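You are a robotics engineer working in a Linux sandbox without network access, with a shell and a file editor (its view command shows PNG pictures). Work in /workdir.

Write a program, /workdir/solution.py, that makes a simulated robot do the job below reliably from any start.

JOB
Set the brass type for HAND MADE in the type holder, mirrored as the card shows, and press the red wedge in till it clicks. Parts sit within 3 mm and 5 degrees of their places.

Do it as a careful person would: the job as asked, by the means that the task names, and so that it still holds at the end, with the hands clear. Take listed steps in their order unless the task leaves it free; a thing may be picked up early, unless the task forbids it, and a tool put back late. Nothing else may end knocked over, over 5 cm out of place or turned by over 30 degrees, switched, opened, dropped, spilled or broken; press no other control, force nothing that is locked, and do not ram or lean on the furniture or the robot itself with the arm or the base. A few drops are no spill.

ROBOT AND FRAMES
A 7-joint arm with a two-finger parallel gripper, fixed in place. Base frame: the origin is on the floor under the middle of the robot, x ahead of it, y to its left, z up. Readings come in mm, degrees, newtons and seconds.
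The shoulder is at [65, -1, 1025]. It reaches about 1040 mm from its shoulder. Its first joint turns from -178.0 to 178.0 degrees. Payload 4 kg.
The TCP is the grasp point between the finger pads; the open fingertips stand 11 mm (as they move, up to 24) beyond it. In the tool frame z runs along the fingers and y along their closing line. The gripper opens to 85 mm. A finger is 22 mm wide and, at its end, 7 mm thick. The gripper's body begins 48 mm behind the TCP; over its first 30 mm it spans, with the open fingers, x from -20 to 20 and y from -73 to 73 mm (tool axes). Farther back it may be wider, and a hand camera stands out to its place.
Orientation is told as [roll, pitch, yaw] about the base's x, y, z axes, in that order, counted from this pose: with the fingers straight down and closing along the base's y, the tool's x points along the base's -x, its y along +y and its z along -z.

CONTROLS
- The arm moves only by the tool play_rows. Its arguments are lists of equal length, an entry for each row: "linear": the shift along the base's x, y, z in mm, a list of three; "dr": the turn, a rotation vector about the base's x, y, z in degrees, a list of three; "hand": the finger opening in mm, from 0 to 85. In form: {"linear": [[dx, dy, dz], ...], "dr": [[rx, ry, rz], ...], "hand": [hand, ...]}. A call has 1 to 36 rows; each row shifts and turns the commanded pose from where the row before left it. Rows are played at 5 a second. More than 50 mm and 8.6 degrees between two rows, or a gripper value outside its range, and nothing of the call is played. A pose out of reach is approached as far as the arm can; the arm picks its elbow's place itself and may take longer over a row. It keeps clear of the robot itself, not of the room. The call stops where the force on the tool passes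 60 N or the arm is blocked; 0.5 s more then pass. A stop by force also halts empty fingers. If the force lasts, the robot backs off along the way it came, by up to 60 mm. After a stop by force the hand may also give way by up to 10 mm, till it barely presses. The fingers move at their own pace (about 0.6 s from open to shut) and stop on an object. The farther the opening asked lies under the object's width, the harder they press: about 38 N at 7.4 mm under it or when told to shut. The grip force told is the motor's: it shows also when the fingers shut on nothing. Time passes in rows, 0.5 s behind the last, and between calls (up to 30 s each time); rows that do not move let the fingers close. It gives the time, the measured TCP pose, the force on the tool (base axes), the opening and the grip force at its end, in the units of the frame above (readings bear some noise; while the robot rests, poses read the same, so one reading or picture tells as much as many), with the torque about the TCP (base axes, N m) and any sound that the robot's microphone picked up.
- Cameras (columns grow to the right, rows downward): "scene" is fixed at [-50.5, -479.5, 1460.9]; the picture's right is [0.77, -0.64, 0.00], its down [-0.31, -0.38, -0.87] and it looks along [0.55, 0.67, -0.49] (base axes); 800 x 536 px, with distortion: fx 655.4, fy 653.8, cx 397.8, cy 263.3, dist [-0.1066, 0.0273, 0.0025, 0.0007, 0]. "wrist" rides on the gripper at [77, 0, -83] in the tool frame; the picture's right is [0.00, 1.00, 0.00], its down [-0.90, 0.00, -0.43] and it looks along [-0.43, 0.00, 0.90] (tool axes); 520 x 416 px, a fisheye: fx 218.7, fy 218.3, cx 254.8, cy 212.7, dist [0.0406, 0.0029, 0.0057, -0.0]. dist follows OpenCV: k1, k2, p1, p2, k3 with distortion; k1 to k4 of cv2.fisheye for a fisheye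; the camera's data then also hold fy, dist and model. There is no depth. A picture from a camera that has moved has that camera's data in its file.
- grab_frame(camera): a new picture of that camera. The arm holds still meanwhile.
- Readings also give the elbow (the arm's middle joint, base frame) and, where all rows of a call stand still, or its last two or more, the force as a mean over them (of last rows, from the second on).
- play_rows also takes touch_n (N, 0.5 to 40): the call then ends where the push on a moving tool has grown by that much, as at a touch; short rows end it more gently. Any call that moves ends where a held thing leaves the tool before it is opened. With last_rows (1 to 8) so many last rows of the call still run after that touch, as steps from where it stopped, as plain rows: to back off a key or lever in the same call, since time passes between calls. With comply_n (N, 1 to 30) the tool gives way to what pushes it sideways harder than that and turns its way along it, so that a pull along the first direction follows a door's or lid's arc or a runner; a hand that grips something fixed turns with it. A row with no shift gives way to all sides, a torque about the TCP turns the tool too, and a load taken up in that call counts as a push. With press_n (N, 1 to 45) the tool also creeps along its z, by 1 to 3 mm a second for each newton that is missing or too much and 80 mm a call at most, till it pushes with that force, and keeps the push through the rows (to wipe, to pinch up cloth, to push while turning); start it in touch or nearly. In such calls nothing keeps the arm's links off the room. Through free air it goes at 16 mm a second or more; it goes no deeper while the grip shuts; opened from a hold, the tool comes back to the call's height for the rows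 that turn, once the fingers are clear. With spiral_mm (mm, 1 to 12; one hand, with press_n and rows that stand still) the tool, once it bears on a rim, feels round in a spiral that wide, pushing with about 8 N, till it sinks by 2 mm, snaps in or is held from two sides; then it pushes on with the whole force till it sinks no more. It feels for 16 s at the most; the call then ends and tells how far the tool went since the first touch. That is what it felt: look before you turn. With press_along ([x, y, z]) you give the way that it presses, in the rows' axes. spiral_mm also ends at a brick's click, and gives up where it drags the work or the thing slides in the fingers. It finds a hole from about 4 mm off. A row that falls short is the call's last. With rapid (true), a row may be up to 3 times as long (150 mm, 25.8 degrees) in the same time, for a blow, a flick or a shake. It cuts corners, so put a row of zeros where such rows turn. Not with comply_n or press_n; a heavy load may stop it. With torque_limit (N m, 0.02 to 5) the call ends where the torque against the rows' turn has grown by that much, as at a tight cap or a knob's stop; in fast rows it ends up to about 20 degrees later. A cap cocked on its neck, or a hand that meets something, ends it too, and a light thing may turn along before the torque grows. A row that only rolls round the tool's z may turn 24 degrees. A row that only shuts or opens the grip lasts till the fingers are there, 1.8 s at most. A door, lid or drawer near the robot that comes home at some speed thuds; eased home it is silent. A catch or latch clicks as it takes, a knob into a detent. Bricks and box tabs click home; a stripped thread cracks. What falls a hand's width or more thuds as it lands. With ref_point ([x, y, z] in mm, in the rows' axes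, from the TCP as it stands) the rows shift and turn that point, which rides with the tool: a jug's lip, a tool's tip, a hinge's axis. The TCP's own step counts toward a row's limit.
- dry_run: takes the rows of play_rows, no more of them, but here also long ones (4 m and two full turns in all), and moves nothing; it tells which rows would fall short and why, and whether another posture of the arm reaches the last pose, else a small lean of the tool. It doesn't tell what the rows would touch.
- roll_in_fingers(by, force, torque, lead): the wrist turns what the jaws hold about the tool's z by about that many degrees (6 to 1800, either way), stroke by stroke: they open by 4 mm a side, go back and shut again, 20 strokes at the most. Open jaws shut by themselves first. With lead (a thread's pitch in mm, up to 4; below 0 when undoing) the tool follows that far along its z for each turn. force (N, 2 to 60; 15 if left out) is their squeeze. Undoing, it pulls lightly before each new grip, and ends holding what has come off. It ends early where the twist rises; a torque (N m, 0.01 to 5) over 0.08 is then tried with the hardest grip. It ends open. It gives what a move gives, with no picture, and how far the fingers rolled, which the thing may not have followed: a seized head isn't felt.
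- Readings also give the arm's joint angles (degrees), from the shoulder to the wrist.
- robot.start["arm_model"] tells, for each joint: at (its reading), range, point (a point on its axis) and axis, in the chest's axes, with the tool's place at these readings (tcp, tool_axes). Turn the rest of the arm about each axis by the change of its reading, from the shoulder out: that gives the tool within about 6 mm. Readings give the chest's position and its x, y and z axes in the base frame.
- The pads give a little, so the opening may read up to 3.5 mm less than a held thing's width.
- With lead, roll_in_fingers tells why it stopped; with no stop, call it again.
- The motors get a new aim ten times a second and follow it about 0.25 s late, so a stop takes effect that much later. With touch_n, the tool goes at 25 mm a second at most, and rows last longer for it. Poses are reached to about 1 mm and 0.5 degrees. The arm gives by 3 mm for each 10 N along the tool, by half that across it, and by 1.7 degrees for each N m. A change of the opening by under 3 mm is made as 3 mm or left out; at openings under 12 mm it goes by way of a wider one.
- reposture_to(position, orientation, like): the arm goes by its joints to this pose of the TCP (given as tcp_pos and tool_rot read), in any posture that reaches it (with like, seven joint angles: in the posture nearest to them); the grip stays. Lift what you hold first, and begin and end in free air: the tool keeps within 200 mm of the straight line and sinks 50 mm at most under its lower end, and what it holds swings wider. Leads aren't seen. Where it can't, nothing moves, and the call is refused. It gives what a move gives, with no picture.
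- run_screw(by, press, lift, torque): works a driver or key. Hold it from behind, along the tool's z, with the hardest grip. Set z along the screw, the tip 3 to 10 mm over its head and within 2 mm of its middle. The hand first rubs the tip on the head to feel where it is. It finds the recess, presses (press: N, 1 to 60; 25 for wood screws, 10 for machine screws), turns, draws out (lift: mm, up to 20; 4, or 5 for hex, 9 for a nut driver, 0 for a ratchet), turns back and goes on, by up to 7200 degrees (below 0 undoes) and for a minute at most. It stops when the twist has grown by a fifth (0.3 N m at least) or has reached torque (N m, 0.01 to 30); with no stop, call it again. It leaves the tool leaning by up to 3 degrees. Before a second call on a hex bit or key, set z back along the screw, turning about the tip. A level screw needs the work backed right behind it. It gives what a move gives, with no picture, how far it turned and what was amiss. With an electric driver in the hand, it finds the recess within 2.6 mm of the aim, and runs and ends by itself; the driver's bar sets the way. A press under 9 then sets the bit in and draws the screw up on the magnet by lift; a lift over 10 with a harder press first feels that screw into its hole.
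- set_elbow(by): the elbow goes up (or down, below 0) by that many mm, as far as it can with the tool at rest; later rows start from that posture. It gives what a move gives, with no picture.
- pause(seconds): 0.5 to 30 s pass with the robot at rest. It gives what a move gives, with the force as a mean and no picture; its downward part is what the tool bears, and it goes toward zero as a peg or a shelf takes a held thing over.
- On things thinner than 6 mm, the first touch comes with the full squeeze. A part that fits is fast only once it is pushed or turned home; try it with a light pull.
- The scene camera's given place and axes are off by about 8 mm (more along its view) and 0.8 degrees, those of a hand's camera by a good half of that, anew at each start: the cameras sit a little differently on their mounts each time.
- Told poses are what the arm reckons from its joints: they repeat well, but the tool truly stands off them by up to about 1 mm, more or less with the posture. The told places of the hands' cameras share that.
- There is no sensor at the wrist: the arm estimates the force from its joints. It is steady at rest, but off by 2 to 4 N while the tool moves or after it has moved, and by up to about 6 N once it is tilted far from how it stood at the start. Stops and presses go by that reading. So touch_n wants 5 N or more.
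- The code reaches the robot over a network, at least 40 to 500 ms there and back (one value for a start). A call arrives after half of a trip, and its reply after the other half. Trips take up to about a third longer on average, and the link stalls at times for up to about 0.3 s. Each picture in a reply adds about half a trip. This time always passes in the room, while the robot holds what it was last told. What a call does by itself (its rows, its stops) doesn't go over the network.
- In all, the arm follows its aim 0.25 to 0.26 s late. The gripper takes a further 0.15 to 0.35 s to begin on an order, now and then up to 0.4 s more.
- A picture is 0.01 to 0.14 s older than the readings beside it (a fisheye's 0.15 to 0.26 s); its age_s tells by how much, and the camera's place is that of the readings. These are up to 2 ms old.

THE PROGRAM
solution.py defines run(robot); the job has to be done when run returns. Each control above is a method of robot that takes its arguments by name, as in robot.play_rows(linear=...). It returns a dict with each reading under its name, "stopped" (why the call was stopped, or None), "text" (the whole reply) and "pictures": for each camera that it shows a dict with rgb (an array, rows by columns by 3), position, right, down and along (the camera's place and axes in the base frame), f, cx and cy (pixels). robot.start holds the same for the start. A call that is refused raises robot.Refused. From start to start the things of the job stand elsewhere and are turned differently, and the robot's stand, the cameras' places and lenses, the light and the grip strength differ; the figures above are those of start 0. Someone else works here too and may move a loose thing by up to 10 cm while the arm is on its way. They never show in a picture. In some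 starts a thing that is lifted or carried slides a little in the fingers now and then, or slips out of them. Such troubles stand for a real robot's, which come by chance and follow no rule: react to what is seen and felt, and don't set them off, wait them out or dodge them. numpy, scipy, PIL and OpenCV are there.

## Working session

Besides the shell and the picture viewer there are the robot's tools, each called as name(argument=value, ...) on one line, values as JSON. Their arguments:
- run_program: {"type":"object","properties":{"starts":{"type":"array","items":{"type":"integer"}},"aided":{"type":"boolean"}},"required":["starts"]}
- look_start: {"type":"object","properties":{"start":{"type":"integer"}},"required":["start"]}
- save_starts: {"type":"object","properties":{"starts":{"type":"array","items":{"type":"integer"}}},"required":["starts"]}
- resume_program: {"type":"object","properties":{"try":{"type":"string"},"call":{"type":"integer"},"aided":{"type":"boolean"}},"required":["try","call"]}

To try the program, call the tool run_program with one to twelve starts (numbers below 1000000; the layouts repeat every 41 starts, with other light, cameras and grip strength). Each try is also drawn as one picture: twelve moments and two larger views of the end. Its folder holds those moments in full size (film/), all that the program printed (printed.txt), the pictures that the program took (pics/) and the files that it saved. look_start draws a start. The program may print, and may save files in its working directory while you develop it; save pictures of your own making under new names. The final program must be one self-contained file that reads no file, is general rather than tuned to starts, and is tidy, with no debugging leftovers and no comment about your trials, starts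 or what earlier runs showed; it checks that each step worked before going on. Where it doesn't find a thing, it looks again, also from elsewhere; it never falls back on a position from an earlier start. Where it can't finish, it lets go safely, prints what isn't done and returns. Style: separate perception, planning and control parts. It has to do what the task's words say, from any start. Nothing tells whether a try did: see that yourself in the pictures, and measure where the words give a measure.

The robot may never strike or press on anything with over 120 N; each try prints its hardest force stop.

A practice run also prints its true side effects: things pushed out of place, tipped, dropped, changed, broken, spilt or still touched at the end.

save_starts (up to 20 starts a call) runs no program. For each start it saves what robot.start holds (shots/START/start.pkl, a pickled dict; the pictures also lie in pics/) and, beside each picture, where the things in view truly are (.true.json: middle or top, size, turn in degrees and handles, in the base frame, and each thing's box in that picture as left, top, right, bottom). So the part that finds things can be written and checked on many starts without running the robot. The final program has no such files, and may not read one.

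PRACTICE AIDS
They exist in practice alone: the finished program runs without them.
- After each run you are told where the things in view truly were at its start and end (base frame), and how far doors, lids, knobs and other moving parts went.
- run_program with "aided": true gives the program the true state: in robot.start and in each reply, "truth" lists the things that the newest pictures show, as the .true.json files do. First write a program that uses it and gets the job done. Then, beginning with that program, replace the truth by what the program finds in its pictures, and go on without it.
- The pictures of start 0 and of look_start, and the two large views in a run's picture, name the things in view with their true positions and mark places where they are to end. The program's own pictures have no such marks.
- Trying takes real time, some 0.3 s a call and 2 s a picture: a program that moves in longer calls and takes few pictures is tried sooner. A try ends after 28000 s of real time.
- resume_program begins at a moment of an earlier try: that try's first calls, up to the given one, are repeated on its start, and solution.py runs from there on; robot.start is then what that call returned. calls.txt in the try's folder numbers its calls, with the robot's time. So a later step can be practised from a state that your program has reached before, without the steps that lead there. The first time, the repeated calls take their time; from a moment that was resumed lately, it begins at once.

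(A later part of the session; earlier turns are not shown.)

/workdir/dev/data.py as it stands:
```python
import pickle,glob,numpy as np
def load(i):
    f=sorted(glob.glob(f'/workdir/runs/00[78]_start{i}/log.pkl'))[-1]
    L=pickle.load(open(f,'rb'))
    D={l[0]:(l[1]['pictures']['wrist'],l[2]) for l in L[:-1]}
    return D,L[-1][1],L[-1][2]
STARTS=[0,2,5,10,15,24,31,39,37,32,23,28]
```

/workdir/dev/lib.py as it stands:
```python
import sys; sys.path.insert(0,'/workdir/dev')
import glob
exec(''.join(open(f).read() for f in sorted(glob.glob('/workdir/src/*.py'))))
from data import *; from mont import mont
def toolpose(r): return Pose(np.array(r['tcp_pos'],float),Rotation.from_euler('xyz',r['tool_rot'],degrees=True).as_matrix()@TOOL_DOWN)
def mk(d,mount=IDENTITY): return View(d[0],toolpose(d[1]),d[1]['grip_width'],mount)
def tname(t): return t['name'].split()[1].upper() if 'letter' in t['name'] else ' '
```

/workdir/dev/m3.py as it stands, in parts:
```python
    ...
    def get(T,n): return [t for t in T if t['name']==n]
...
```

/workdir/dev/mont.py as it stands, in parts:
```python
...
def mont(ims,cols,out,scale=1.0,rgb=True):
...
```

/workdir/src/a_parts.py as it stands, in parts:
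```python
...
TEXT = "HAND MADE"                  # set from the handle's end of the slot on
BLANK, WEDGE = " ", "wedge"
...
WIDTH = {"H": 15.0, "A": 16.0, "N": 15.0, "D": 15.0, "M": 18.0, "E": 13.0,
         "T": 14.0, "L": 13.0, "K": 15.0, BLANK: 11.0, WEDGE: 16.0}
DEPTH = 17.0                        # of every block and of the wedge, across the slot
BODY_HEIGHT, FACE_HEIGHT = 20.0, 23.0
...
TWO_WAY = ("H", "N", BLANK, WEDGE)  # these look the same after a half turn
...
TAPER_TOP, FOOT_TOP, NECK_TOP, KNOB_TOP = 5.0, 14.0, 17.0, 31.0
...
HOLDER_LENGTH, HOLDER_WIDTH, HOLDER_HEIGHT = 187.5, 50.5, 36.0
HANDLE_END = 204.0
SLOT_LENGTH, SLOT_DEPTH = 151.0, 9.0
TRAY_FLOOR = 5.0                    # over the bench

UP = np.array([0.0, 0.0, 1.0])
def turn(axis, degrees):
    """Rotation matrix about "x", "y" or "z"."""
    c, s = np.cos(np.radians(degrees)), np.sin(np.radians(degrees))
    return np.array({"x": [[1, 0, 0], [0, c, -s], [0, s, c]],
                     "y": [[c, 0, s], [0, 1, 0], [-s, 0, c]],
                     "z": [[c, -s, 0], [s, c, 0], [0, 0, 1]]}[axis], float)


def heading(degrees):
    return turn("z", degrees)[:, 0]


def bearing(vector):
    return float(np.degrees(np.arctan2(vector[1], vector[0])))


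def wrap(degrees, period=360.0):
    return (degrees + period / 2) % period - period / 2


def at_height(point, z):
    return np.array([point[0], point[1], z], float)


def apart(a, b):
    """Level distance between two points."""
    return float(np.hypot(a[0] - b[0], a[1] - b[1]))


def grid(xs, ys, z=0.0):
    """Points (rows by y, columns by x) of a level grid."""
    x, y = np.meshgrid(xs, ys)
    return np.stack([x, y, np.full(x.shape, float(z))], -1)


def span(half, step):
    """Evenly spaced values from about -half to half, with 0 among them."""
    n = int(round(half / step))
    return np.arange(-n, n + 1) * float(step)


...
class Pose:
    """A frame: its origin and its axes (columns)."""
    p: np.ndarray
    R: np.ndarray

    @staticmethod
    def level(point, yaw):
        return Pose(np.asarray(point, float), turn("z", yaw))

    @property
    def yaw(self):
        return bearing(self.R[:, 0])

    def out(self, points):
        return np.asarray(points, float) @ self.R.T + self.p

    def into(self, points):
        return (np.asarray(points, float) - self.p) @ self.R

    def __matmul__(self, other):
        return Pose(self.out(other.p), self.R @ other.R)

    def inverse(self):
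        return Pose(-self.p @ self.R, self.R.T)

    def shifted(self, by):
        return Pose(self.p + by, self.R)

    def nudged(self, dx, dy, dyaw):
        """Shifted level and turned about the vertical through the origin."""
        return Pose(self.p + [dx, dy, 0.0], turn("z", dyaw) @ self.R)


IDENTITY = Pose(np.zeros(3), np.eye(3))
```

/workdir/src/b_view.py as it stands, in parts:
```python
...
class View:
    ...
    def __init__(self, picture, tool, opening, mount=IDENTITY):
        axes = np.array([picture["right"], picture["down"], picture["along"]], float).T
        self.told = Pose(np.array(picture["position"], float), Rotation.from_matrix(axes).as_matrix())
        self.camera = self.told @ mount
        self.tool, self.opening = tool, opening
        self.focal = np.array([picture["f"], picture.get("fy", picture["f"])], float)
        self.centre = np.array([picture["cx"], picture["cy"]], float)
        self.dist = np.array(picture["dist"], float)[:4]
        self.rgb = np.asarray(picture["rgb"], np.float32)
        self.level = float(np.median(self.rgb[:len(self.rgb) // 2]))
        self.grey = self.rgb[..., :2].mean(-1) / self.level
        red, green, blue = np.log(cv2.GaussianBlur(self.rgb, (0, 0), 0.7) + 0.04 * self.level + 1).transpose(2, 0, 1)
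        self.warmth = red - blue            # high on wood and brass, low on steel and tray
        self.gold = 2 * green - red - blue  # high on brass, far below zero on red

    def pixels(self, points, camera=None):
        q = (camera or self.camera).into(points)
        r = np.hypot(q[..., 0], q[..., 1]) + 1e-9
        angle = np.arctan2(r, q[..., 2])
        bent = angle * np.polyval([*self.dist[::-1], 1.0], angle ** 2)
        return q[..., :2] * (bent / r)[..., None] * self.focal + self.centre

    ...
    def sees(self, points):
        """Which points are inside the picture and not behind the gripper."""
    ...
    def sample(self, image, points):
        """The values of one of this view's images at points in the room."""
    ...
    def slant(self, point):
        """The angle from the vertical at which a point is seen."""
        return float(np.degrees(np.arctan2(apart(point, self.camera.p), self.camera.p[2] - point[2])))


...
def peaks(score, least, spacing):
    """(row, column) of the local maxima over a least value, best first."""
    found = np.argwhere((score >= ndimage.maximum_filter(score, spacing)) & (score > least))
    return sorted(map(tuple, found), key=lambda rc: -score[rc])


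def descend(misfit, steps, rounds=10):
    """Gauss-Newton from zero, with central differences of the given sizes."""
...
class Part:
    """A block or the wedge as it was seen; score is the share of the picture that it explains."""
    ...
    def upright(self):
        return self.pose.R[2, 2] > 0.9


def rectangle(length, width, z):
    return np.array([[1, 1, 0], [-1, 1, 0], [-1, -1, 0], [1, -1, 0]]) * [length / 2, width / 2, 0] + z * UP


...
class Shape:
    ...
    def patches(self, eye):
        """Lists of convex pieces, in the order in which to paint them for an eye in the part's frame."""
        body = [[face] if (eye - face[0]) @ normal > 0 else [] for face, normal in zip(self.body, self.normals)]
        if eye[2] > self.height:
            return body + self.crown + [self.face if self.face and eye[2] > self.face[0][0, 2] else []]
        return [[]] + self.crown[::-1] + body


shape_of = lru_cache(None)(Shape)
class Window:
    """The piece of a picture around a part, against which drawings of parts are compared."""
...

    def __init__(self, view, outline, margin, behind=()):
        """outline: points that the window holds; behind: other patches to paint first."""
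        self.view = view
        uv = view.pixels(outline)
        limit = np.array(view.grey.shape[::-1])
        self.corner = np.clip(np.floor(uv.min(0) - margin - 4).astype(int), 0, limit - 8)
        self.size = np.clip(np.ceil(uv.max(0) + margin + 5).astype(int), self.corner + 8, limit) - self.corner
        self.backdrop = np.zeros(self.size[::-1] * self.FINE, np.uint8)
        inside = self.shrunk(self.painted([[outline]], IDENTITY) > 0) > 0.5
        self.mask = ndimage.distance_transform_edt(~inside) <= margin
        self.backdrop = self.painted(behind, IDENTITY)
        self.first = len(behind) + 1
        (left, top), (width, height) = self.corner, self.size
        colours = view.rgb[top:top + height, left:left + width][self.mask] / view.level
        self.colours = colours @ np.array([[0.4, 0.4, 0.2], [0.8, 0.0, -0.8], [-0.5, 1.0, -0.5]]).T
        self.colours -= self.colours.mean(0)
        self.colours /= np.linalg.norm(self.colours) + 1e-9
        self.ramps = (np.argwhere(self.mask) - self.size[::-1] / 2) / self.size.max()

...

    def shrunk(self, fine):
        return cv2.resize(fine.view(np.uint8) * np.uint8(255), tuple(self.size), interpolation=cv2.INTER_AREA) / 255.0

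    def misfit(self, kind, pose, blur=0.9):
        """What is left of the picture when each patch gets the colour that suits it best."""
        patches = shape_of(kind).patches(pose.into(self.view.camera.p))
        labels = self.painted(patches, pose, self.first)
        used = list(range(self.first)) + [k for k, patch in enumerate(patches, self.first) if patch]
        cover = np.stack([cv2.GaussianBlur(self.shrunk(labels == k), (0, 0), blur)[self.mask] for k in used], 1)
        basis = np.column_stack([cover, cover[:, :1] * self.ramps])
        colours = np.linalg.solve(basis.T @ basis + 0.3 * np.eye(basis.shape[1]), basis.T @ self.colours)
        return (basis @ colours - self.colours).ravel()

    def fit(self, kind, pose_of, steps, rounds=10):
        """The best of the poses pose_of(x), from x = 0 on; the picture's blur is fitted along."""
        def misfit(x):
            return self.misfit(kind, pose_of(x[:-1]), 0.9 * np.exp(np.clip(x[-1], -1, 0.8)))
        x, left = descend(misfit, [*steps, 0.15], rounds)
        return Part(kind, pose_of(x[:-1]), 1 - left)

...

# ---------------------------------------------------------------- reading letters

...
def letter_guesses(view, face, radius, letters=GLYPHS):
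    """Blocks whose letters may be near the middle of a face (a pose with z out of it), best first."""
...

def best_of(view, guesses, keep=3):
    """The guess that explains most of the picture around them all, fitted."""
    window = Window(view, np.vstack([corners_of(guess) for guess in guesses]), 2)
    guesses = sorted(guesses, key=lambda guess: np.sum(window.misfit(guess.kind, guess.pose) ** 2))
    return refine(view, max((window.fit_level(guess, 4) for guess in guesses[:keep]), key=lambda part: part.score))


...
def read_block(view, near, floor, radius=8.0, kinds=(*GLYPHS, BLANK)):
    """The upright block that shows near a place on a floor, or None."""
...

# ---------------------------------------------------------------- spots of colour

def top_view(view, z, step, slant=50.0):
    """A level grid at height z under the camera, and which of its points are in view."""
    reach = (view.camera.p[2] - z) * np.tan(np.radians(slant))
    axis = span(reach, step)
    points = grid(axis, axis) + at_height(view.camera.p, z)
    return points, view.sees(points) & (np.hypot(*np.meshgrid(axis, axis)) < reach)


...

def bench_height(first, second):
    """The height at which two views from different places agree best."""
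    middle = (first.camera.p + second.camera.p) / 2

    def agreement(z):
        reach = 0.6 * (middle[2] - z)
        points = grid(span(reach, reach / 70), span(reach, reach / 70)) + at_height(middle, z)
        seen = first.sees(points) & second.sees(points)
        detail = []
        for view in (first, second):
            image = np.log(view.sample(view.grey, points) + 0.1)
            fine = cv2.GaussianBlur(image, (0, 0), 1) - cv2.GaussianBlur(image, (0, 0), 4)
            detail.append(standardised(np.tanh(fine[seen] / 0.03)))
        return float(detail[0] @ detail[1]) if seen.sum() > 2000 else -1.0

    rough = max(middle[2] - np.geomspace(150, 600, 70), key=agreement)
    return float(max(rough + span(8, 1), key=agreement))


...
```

View /workdir/pics/m.png

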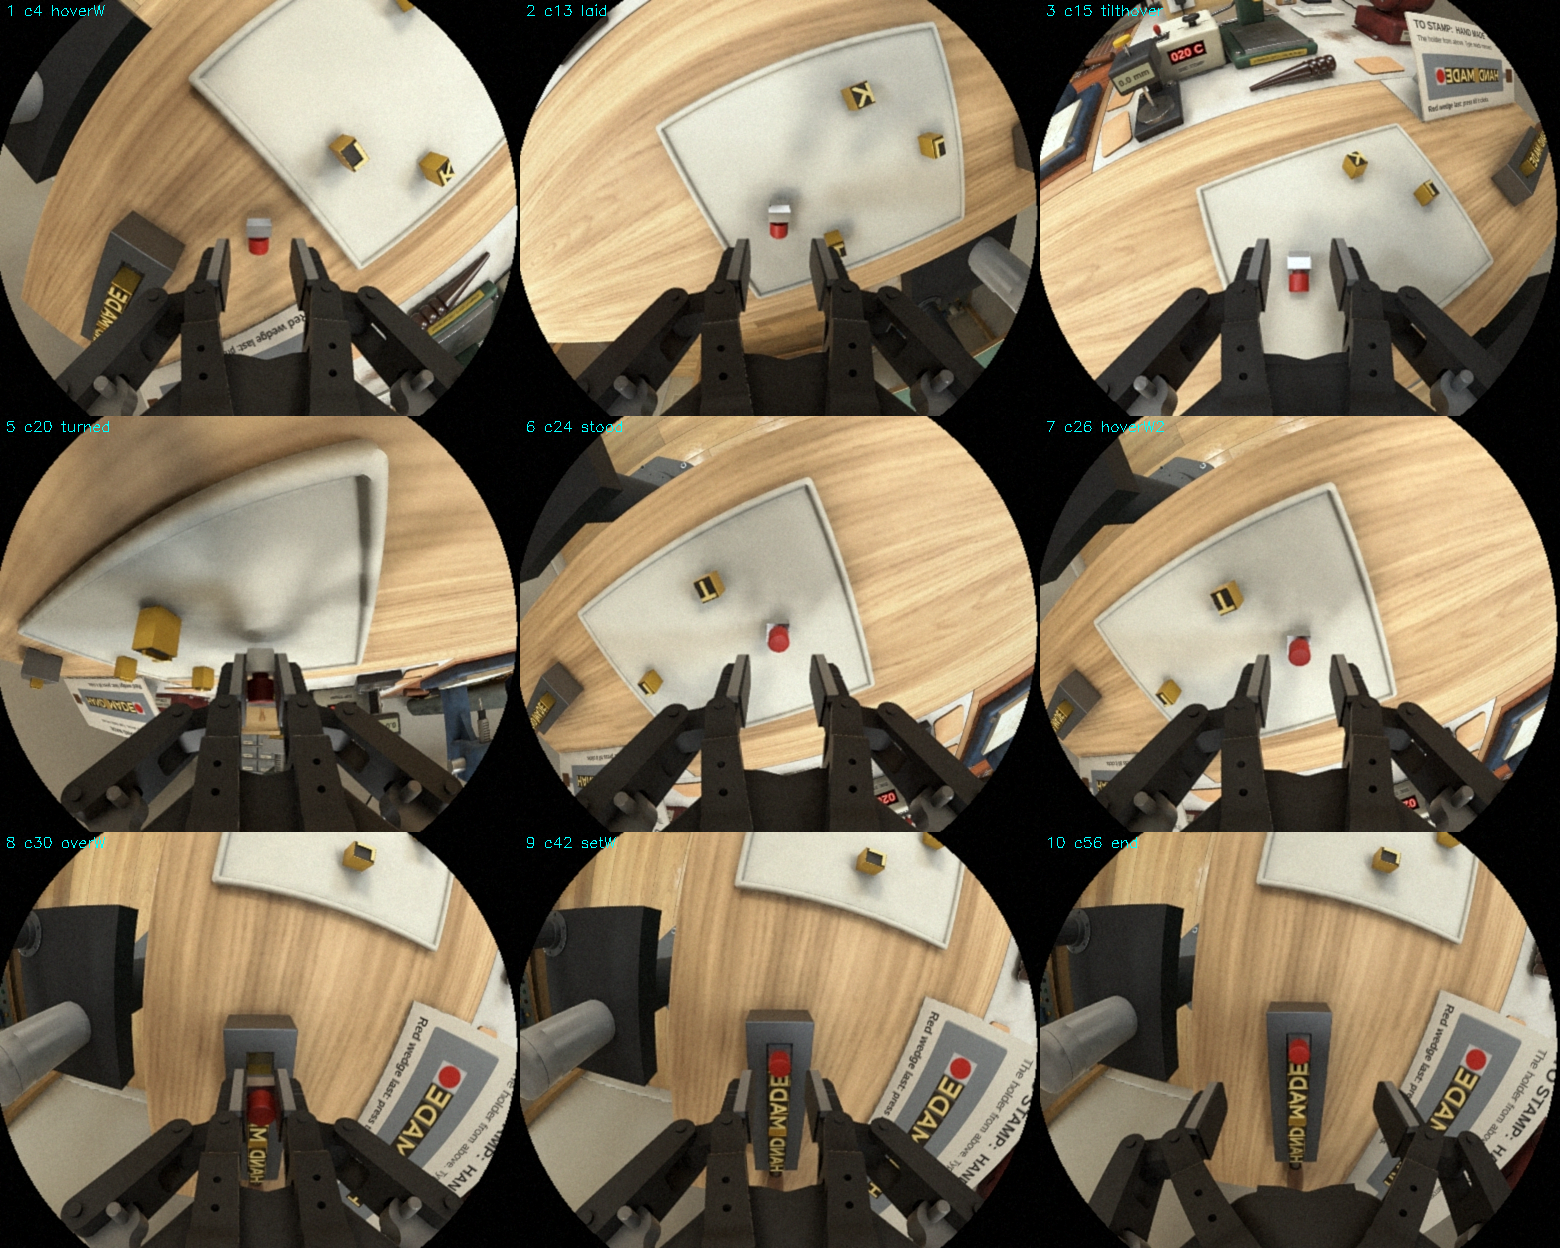

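```bash
cd /workdir && python - <<'E'
s=open('src/a_parts.py').read()
s=s.replace('''SLOT_LENGTH, SLOT_DEPTH = 151.0, 9.0
TRAY_FLOOR = 5.0                    # over the bench
''','''SLOT_LENGTH, SLOT_DEPTH = 151.5, 10.0
TRAY_LENGTH, TRAY_WIDTH, TRAY_FLOOR, TRAY_RIM = 250.0, 200.0, 5.0, 9.0
''')
open('src/a_parts.py','w').write(s)

s=open('src/b_view.py').read()
# ---- multi-view fitting
a=s.index("    def fit(self, kind, pose_of"); b=s.index("# ---------------------------------------------------------------- reading letters")
s=s[:a].rstrip()+'''


def misfit_in(windows, part, blur=0.9):
    return np.concatenate([window.misfit(part, blur) for window in windows]) / np.sqrt(len(windows))


def fit_in(windows, part, rounds=10, rise=False):
    """The part, shifted and turned on what it rests on to match the pictures; their blur is fitted along."""
    own = Pose(part.pose.p - part.middle, part.pose.R)

    def moved(x):
        return replace(part, pose=Pose.level(part.middle + [x[0], x[1], x[4] if rise else 0.0], x[2]) @ own)

    def misfit(x):
        return misfit_in(windows, moved(x), 0.9 * np.exp(np.clip(x[3], -1, 0.8)))

    x, left = descend(misfit, [0.3, 0.3, 2.0, 0.15] + [0.6] * rise, rounds)
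    return replace(moved(x), score=1 - left)


def refine(views, part, rise=False):
    """A part's pose, fitted from a guess that is within about 2 mm; with rise, its height too."""
    for _ in range(3):
        before, part = part, fit_in([Window(view, part.corners, 3) for view in views], part, rise=rise)
        if np.linalg.norm(before.middle - part.middle) < 0.7:
            break
    return part


def best_of(views, guesses, keep=3):
    """The guess that explains most of the pictures around them all, fitted."""
    windows = [Window(view, np.vstack([guess.corners for guess in guesses]), 2) for view in views]
    guesses = sorted(guesses, key=lambda guess: np.sum(misfit_in(windows, guess) ** 2))
    return refine(views, max((fit_in(windows, guess, 4) for guess in guesses[:keep]), key=lambda part: part.score))


'''+s[b:]
s=s.replace('''    @property
    def middle(self):
        return self.pose.out([0, 0, (KNOB_TOP if self.kind == WEDGE else BODY_HEIGHT) / 2])
''','''    @property
    def height(self):
        return {WEDGE: KNOB_TOP, BLANK: BODY_HEIGHT}.get(self.kind, FACE_HEIGHT)

    @property
    def middle(self):
        return self.pose.out([0, 0, self.height / 2])

    @property
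    def corners(self):
        return self.pose.out(np.vstack([rectangle(WIDTH[self.kind], DEPTH, z) for z in (0, self.height)]))

    @property
    def floor(self):
        return float(self.corners[:, 2].min())
''')
s=s.replace('''        return self.pose.R[2, 2] > 0.9
''','''        return self.pose.R[2, 2] > 0.9

    def moved_to(self, spot):
        """The part as it is turned, resting with its middle over a spot."""
        return replace(self, pose=self.pose.shifted(spot - at_height(self.middle, self.floor)))
''')
a=s.index("    def __init__(self, view, outline, margin, behind"); b=s.index("    def shrunk")
s=s[:a]+'''    def __init__(self, view, outline, margin):
        """outline: the points that the window holds; margin: pixels around them."""
        self.view = view
        uv = view.pixels(outline)
        limit = np.array(view.grey.shape[::-1])
        self.corner = np.clip(np.floor(uv.min(0) - margin - 4).astype(int), 0, limit - 8)
        self.size = np.clip(np.ceil(uv.max(0) + margin + 5).astype(int), self.corner + 8, limit) - self.corner
        inside = self.shrunk(self.painted([[outline]], IDENTITY) > 0) > 0.5
        self.mask = ndimage.distance_transform_edt(~inside) <= margin
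        (left, top), (width, height) = self.corner, self.size
        colours = view.rgb[top:top + height, left:left + width][self.mask] / view.level
        self.colours = colours @ np.array([[0.4, 0.4, 0.2], [0.8, 0.0, -0.8], [-0.5, 1.0, -0.5]]).T
        self.colours -= self.colours.mean(0)
        self.colours /= np.linalg.norm(self.colours) + 1e-9
        self.ramps = (np.argwhere(self.mask) - self.size[::-1] / 2) / self.size.max()

    def painted(self, patches, pose):
        labels = np.zeros(self.size[::-1] * self.FINE, np.uint8)
        pieces = [(label, piece) for label, patch in enumerate(patches, 1) for piece in patch]
        uv = self.view.pixels(pose.out(np.vstack([piece for _, piece in pieces])))
        uv = np.round(((uv - self.corner + 0.5) * self.FINE - 0.5) * 16).astype(np.int32)
        at = 0
        for label, piece in pieces:
            cv2.fillConvexPoly(labels, cv2.convexHull(uv[at:at + len(piece)]), label, cv2.LINE_8, 4)
            at += len(piece)
        return labels

'''+s[b:]
s=s.replace('''    def misfit(self, kind, pose, blur=0.9):''','''    def misfit(self, part, blur):''')
s=s.replace('''        patches = shape_of(kind).patches(pose.into(self.view.camera.p))
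        labels = self.painted(patches, pose, self.first)
        used = list(range(self.first)) + [k for k, patch in enumerate(patches, self.first) if patch]
''','''        patches = shape_of(part.kind).patches(part.pose.into(self.view.camera.p))
        labels = self.painted(patches, part.pose)
        used = [0] + [k for k, patch in enumerate(patches, 1) if patch]
''')
a=s.index("def best_of(view, guesses, keep=3):"); b=s.index("# ---------------------------------------------------------------- spots of colour")
s=s[:a]+'''def read_block(views, spot):
    """The upright block that stands near a spot."""
    view = min(views, key=lambda view: view.slant(spot))
    return best_of(views, upright_guesses(view, spot))


def upright_guesses(view, spot):
    letters = letter_guesses(view, Pose.level(spot + FACE_HEIGHT * UP, 0), 8.0)[:8]
    middle = colour_middle([view], spot + BODY_HEIGHT / 2 * UP, brass)
    blanks = [Part(BLANK, Pose.level(at_height(middle, spot[2]), yaw)) for yaw in range(0, 180, 30)]
    return [guess for guess in letters if guess.score > 0.4] + blanks


def read_stray_block(views, spot, kind):
    """The block near a spot: any one if it stands, else one of the given kind, on any face."""
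    spot = at_height(colour_middle(views, spot + 8 * UP, brass), spot[2])
    faces = [turn("y", 90), turn("y", -90), turn("x", 90), turn("x", -90), turn("x", 180)]
    fallen = [Part(kind, Pose(spot, turn("z", yaw) @ face)).moved_to(spot) for face in faces for yaw in range(0, 360, 20)]
    return best_of(views, [read_block(views, spot), best_of(views, fallen, 10)])


def read_wedge(views, spot):
    """The wedge whose knob shows near a spot: lying, standing or on its head."""
    guesses = []
    for tilt, yaws in ((90, range(0, 360, 15)), (0, range(0, 90, 15)), (180, range(0, 90, 15))):
        wedge = Part(WEDGE, Pose(spot, turn("y", tilt))).moved_to(spot)
        knob = wedge.pose.out([0, 0, (NECK_TOP + KNOB_TOP) / 2])
        seen = colour_middle(views, at_height(spot, knob[2]), red)
        guesses += [replace(wedge, pose=Pose.level(seen, yaw) @ wedge.pose.shifted(-knob)) for yaw in yaws]
    return best_of(views, guesses, 6)


def read_row(views, holder):
    """The blocks that stand in the slot as the text wants them, from the handle's end on."""
    row, edge = [], SLOT_LENGTH / 2
    for kind in TEXT:
        place = holder @ Pose.level([edge - WIDTH[kind] / 2, 0, -SLOT_DEPTH], 0)
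        view = min(views, key=lambda view: view.slant(place.p))
        found = blank_in_slot(view, place) if kind == BLANK else letter_in_slot(view, place, kind)
        if found is None:
            break
        row.append(found)
        edge = holder.into(found.pose.p)[0] - WIDTH[kind] / 2
    return row


def letter_in_slot(view, place, letter):
    """That letter, the right way round, at its place or a little farther along the slot."""
    best = letter_guesses(view, place @ Pose.level([-2, 0, FACE_HEIGHT], 0), 4.5)[0]
    x, y, _ = place.into(best.pose.p)
    turned = wrap(best.pose.yaw - place.yaw, 180 if letter in TWO_WAY else 360)
    if best.kind == letter and best.score > 0.55 and abs(y) < 2.0 and abs(turned) < 15:
        return Part(letter, place @ Pose.level([x, 0, 0], 0), best.score)
    return None


def blank_in_slot(view, place):
    """The blank, if plain brass fills its place."""
    top = place.out(grid(span(2.5, 0.5), span(6.5, 0.5), BODY_HEIGHT))
    rails = place.out(grid(span(2.5, 0.5), [-19, -17, 17, 19], SLOT_DEPTH))
    colour = view.sample(brass(view), top).mean(1) - view.sample(brass(view), rails).mean()
    grey = view.sample(view.grey, top)
    return Part(BLANK, place) if colour.min() > 0.3 and grey.std() < 0.2 * grey.mean() else None


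'''+s[b:]
a=s.index("def top_view(view"); b=s.index("def bench_height")
s=s[:a]+'''def brass(view):
    return view.gold + 0.4 * np.minimum(view.warmth, 1.5)


def red(view):
    return -view.gold


def colour_middle(views, near, colour, radius=16.0):
    """The middle of the patch of a colour that shows near a point, at its height."""
    axis = span(radius + 14, 1.0)
    points = grid(axis, axis) + near
    image = np.mean([view.sample(colour(view), points) for view in views], 0)
    image = cv2.GaussianBlur(image - np.median(image), (0, 0), 1.0)
    core = np.where(np.hypot(*np.meshgrid(axis, axis)) <= radius, cv2.GaussianBlur(image, (0, 0), 4), -np.inf)
    peak = np.unravel_index(core.argmax(), core.shape)
    patch = (image > 0.5 * core[peak]) & (np.linalg.norm(points - points[peak], axis=-1) < 17)
    return points[patch].mean(0) if patch.any() else near


def colour_spots(view, z, colour, slant=50.0):
    """Places at height z where something of a part's size shows in a colour, clearest first."""
    step, reach = 2.0, (view.camera.p[2] - z) * np.tan(np.radians(slant))
    axis = span(reach + 24, step)
    points = grid(axis, axis) + at_height(view.camera.p, z)
    smooth = cv2.GaussianBlur(view.sample(colour(view), points), (0, 0), 3.5 / step)
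    ring = [ndimage.shift(smooth, heading(a)[:2] * 24 / step, order=0, mode="nearest") for a in range(0, 360, 30)]
    usable = view.sees(points) & (np.hypot(*np.meshgrid(axis, axis)) < reach)
    contrast = np.where(usable, smooth - np.sort(ring, 0)[-4], 0)
    return [points[rc] for rc in peaks(contrast, 0.2, 13)]


# ---------------------------------------------------------------- the bench, the tray and the holder

class Chart:
    """The bench from above, pieced together from several views as if all lay at the height z."""
    STEP = 3.0

    def __init__(self, views, z):
        self.axis = span(540, self.STEP)
        self.origin = at_height(np.mean([view.camera.p for view in views], 0), z)
        self.points = grid(self.axis, self.axis) + self.origin
        total, sums = 0.0, 0.0
        for view in views:
            ray = view.camera.p - self.points
            weight = view.sees(self.points) * np.maximum(ray[..., 2] / np.linalg.norm(ray, axis=-1) - 0.5, 0) ** 3
            sums = sums + weight * np.array([view.sample(image, self.points) for image in (view.warmth, view.grey)])
            total = total + weight
        seen = total > 0
        self.warmth, self.grey = (np.where(seen, image, np.median(image[seen])) for image in sums / (total + 1e-12))

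    def at(self, image, points):
        col, row, _ = np.moveaxis((points - self.origin - self.axis[0]) / self.STEP, -1, 0)
        return ndimage.map_coordinates(image, [row, col], order=1, mode="nearest")

    def plates(self, length, width):
        """Rectangles of a size that are colder in colour than the wood around them, likeliest first."""
        axis = span(np.hypot(length, width) / 2 + 12, self.STEP)
        image = np.minimum(self.warmth, np.percentile(self.warmth, 80)).astype(np.float32)
        yaws, scores = range(0, 180, 3), []
        for yaw in yaws:
            x, y, _ = np.moveaxis(np.abs(grid(axis, axis) @ turn("z", yaw)), -1, 0)
            kernel = 0.0
            for along, outside in ((x - length / 2, y - width / 2), (y - width / 2, x - length / 2)):
                band = np.where((along < 0) & (np.abs(outside) < 13), np.clip(outside / 3, -1, 1), 0)
                kernel = kernel + sum(side / np.abs(side).sum() for side in (band.clip(0), band.clip(None, 0)))
            scores.append(cv2.filter2D(image, -1, kernel.astype(np.float32)) / 2)
        best, which = np.max(scores, 0), np.argmax(scores, 0)
        return [Pose.level(self.points[rc], yaws[which[rc]]) for rc in peaks(best, 0.12, 31)[:4]]

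    def toward_handle(self, holder):
        """The holder's pose, turned so that its x points at the dark handle."""
        def darkness(pose):
            along = np.arange(HANDLE_END - 70, HANDLE_END - 10, 5.0)
            beside = self.at(self.grey, pose.out(grid(along, [-30, 30]))).min(0)
            return np.mean(beside - self.at(self.grey, pose.out(grid(along, span(9, 3)))).min(0))
        return max((holder, holder @ Pose.level(np.zeros(3), 180)), key=darkness)

    def woody(self, points, tray):
        """Which points have the colour of the wood around the tray."""
        ring = np.vstack([rectangle(TRAY_LENGTH + 40, width, 0) for width in range(0, int(TRAY_WIDTH), 20)])
        wood = np.median(self.at(self.warmth, tray.out(ring)))
        return np.abs(self.at(ndimage.uniform_filter(self.warmth, 3), points) - wood) < 0.2


def holder_edges(view, holder, reach):
    """Where pieces of the holder's top edge stand against the bench: (point, normal, offset) in its frame."""
    rails = view.sample(view.rgb, holder.out(grid(span(70, 5), [-17, 17])))
    cold = np.median(rails.reshape(-1, 3), 0) + 1
    signal = (view.rgb[..., 0] - view.rgb[..., 2] * cold[0] / cold[2]) / view.level
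    eye, offsets, found = holder.into(view.camera.p), span(reach + 2, 0.25), []
    for normal in map(heading, (0, 90, 180, 270)):
        end = abs(normal[0]) > 0.5
        half = (HOLDER_LENGTH if end else HOLDER_WIDTH) / 2
        if eye @ normal > half:
            continue
        for along in ((-16, 16) if end else span(80, 16)):
            point = normal * half + np.cross(UP, normal) * along
            strip = holder.out(point + grid(offsets, span(5.5, 0.5)) @ turn("z", bearing(normal)).T)
            if not view.sees(strip).all():
                continue
            slope = ndimage.gaussian_filter1d(view.sample(signal, strip).mean(0), 3.0, order=1)
            top = 8 + int(slope[8:-8].argmax())
            weight = np.clip(slope[top - 6:top + 7] - slope[top] / 2, 0, None)
            if slope[top] > 0.004:
                found.append((point, normal, offsets[top - 6:top + 7] @ weight / weight.sum()))
    return found


def fit_holder(view, holder, reach=7.0):
    """The holder's exact pose, from a view from over it and a guess within reach; None if it isn't there."""
    for reach in (reach, 3.0, 2.0):
        edges = holder_edges(view, holder, reach)
        if len(edges) < 8:
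            return None
        point, normal, offset = map(np.array, zip(*edges))
        terms = np.column_stack([normal[:, :2], np.cross(point, normal)[:, 2] * np.pi / 180, np.ones(len(edges))])
        x = least_squares(lambda x: np.append(terms @ x - offset, 0.02 * x), np.zeros(4), loss="soft_l1", f_scale=0.3).x
        holder = holder @ Pose.level([x[0], x[1], 0], x[2])
    agree = normal[np.abs(terms @ x - offset) < 0.7]
    sides, ends = min(np.sum(agree[:, 1] > 0.5), np.sum(agree[:, 1] < -0.5)), np.sum(np.abs(agree[:, 0]) > 0.5)
    return holder if sides >= 3 and ends >= 2 and len(agree) > 0.7 * len(edges) and abs(x[3]) < 1.5 else None


'''+s[b:]
s=s.replace('''def bench_height(first, second):
    """The height at which two views from different places agree best."""
    middle = (first.camera.p + second.camera.p) / 2

    def agreement(z):
''','''def bench_height(views):
    """The height at which views from neighbouring places agree best."""
    def agreement(z, first, second):
        middle = (first.camera.p + second.camera.p) / 2
''').replace('''if seen.sum() > 2000 else -1.0

    rough = max(middle[2] - np.geomspace(150, 600, 70), key=agreement)
    return float(max(rough + span(8, 1), key=agreement))''','''if seen.sum() > 2000 else 0.0

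    def overall(z):
        return sum(agreement(z, *pair) for pair in zip(views, views[1:]))

    rough = max(views[0].camera.p[2] - np.geomspace(180, 560, 60), key=overall)
    return float(max(rough + span(7, 1), key=overall))''')
s=s.replace('''        self.told = Pose(np.array(picture["position"], float), Rotation.from_matrix(axes).as_matrix())
        self.camera = self.told @ mount
''','''        self.told = Pose(np.array(picture["position"], float), Rotation.from_matrix(axes).as_matrix())
        self.seat(mount)
''').replace('''    def pixels(self, points, camera=None):''','''    def seat(self, mount):
        """Corrects the told pose of the camera by how it truly sits on the hand."""
        self.camera = self.told @ mount

    def pixels(self, points, camera=None):''')
open('src/b_view.py','w').write(s)
E
cat > dev/t3.py <<'E'
from lib import *
import time
ims=[]
for i in STARTS:
    D,T,S=load(i); V=[mk(D[f's{k}']) for k in range(3)]; t0=time.time()
    C=Chart(V,885+20); h=[t for t in T if t['name']=='type holder'][0]; tr=[t for t in T if t['name']=='type tray'][0]
    H=Pose.level(at_height(np.array(h['centre'])-54*heading(h['yaw']),921),h['yaw'])
    hs=[C.toward_handle(p) for p in C.plates(HOLDER_LENGTH,HOLDER_WIDTH)]; ts=C.plates(TRAY_LENGTH,TRAY_WIDTH); t1=time.time()
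    o=f'{i} {t1-t0:.1f}s H {len(hs)} {H.into(hs[0].p)[:2].round()} {wrap(hs[0].yaw-H.yaw):.0f} T {len(ts)} {apart(ts[0].p,tr["centre"]):.0f} {wrap(ts[0].yaw-tr["yaw"],180):.0f} |'
    for k in range(3):
        f=fit_holder(mk(D[f'h{k}']),Pose(at_height(hs[0].p,921),hs[0].R),14)
        o+=' None' if f is None else f' {H.into(f.p)[:2].round(1)} {wrap(f.yaw-H.yaw):.1f}'
    print(o); ims.append(np.clip(C.warmth[::-1]*170+50,0,255).astype(np.uint8))
mont(ims,4,'/workdir/pics/m.png')
E
cd dev && python t3.py
```

```text
0 0.9s H 4 [-638.  428.] 166 T 4 1 0 | None None None
2 0.9s H 4 [-14.   3.] -1 T 4 10 2 | None None None
5 0.9s H 4 [-5.  2.] -1 T 4 6 0 | None [-4.8  2.4] 0.4 [-0.7  2.3] 0.4
10 0.9s H 4 [1. 1.] -0 T 4 8 -1 | [4.  1.1] -0.0 [3.4 1.4] -0.0 [3.9 1.2] 0.0
15 0.9s H 4 [-4.  1.] 0 T 4 6 1 | None [-1.4  2.2] 0.1 [2.3 2.2] 0.1
24 0.9s H 4 [  0. -14.] -180 T 3 6 0 | None None None
31 0.9s H 4 [3. 1.] -1 T 4 9 1 | None [-0.3  2.7] 0.4 [3.1 2.5] 0.4
39 0.9s H 4 [-1.  1.] 2 T 4 8 1 | None None None
37 0.9s H 4 [3. 0.] -1 T 3 7 -1 | [0.1 1.3] -0.4 [0.4 1.3] -0.4 [-0.5  1.1] -0.4
32 0.9s H 4 [-5. -4.] 1 T 4 16 0 | [-1.3 -6.8] -0.1 [-1.7 -6.6] -0.2 [-1.1 -6.7] -0.1
23 0.9s H 4 [-4. -3.] -0 T 4 12 1 | [-4.6 -6.3] 0.4 [-4.  -6.4] 0.4 [-4.  -5.6] 0.4
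28 0.9s H 4 [-2. -1.] -1 T 4 3 1 | None None None
```

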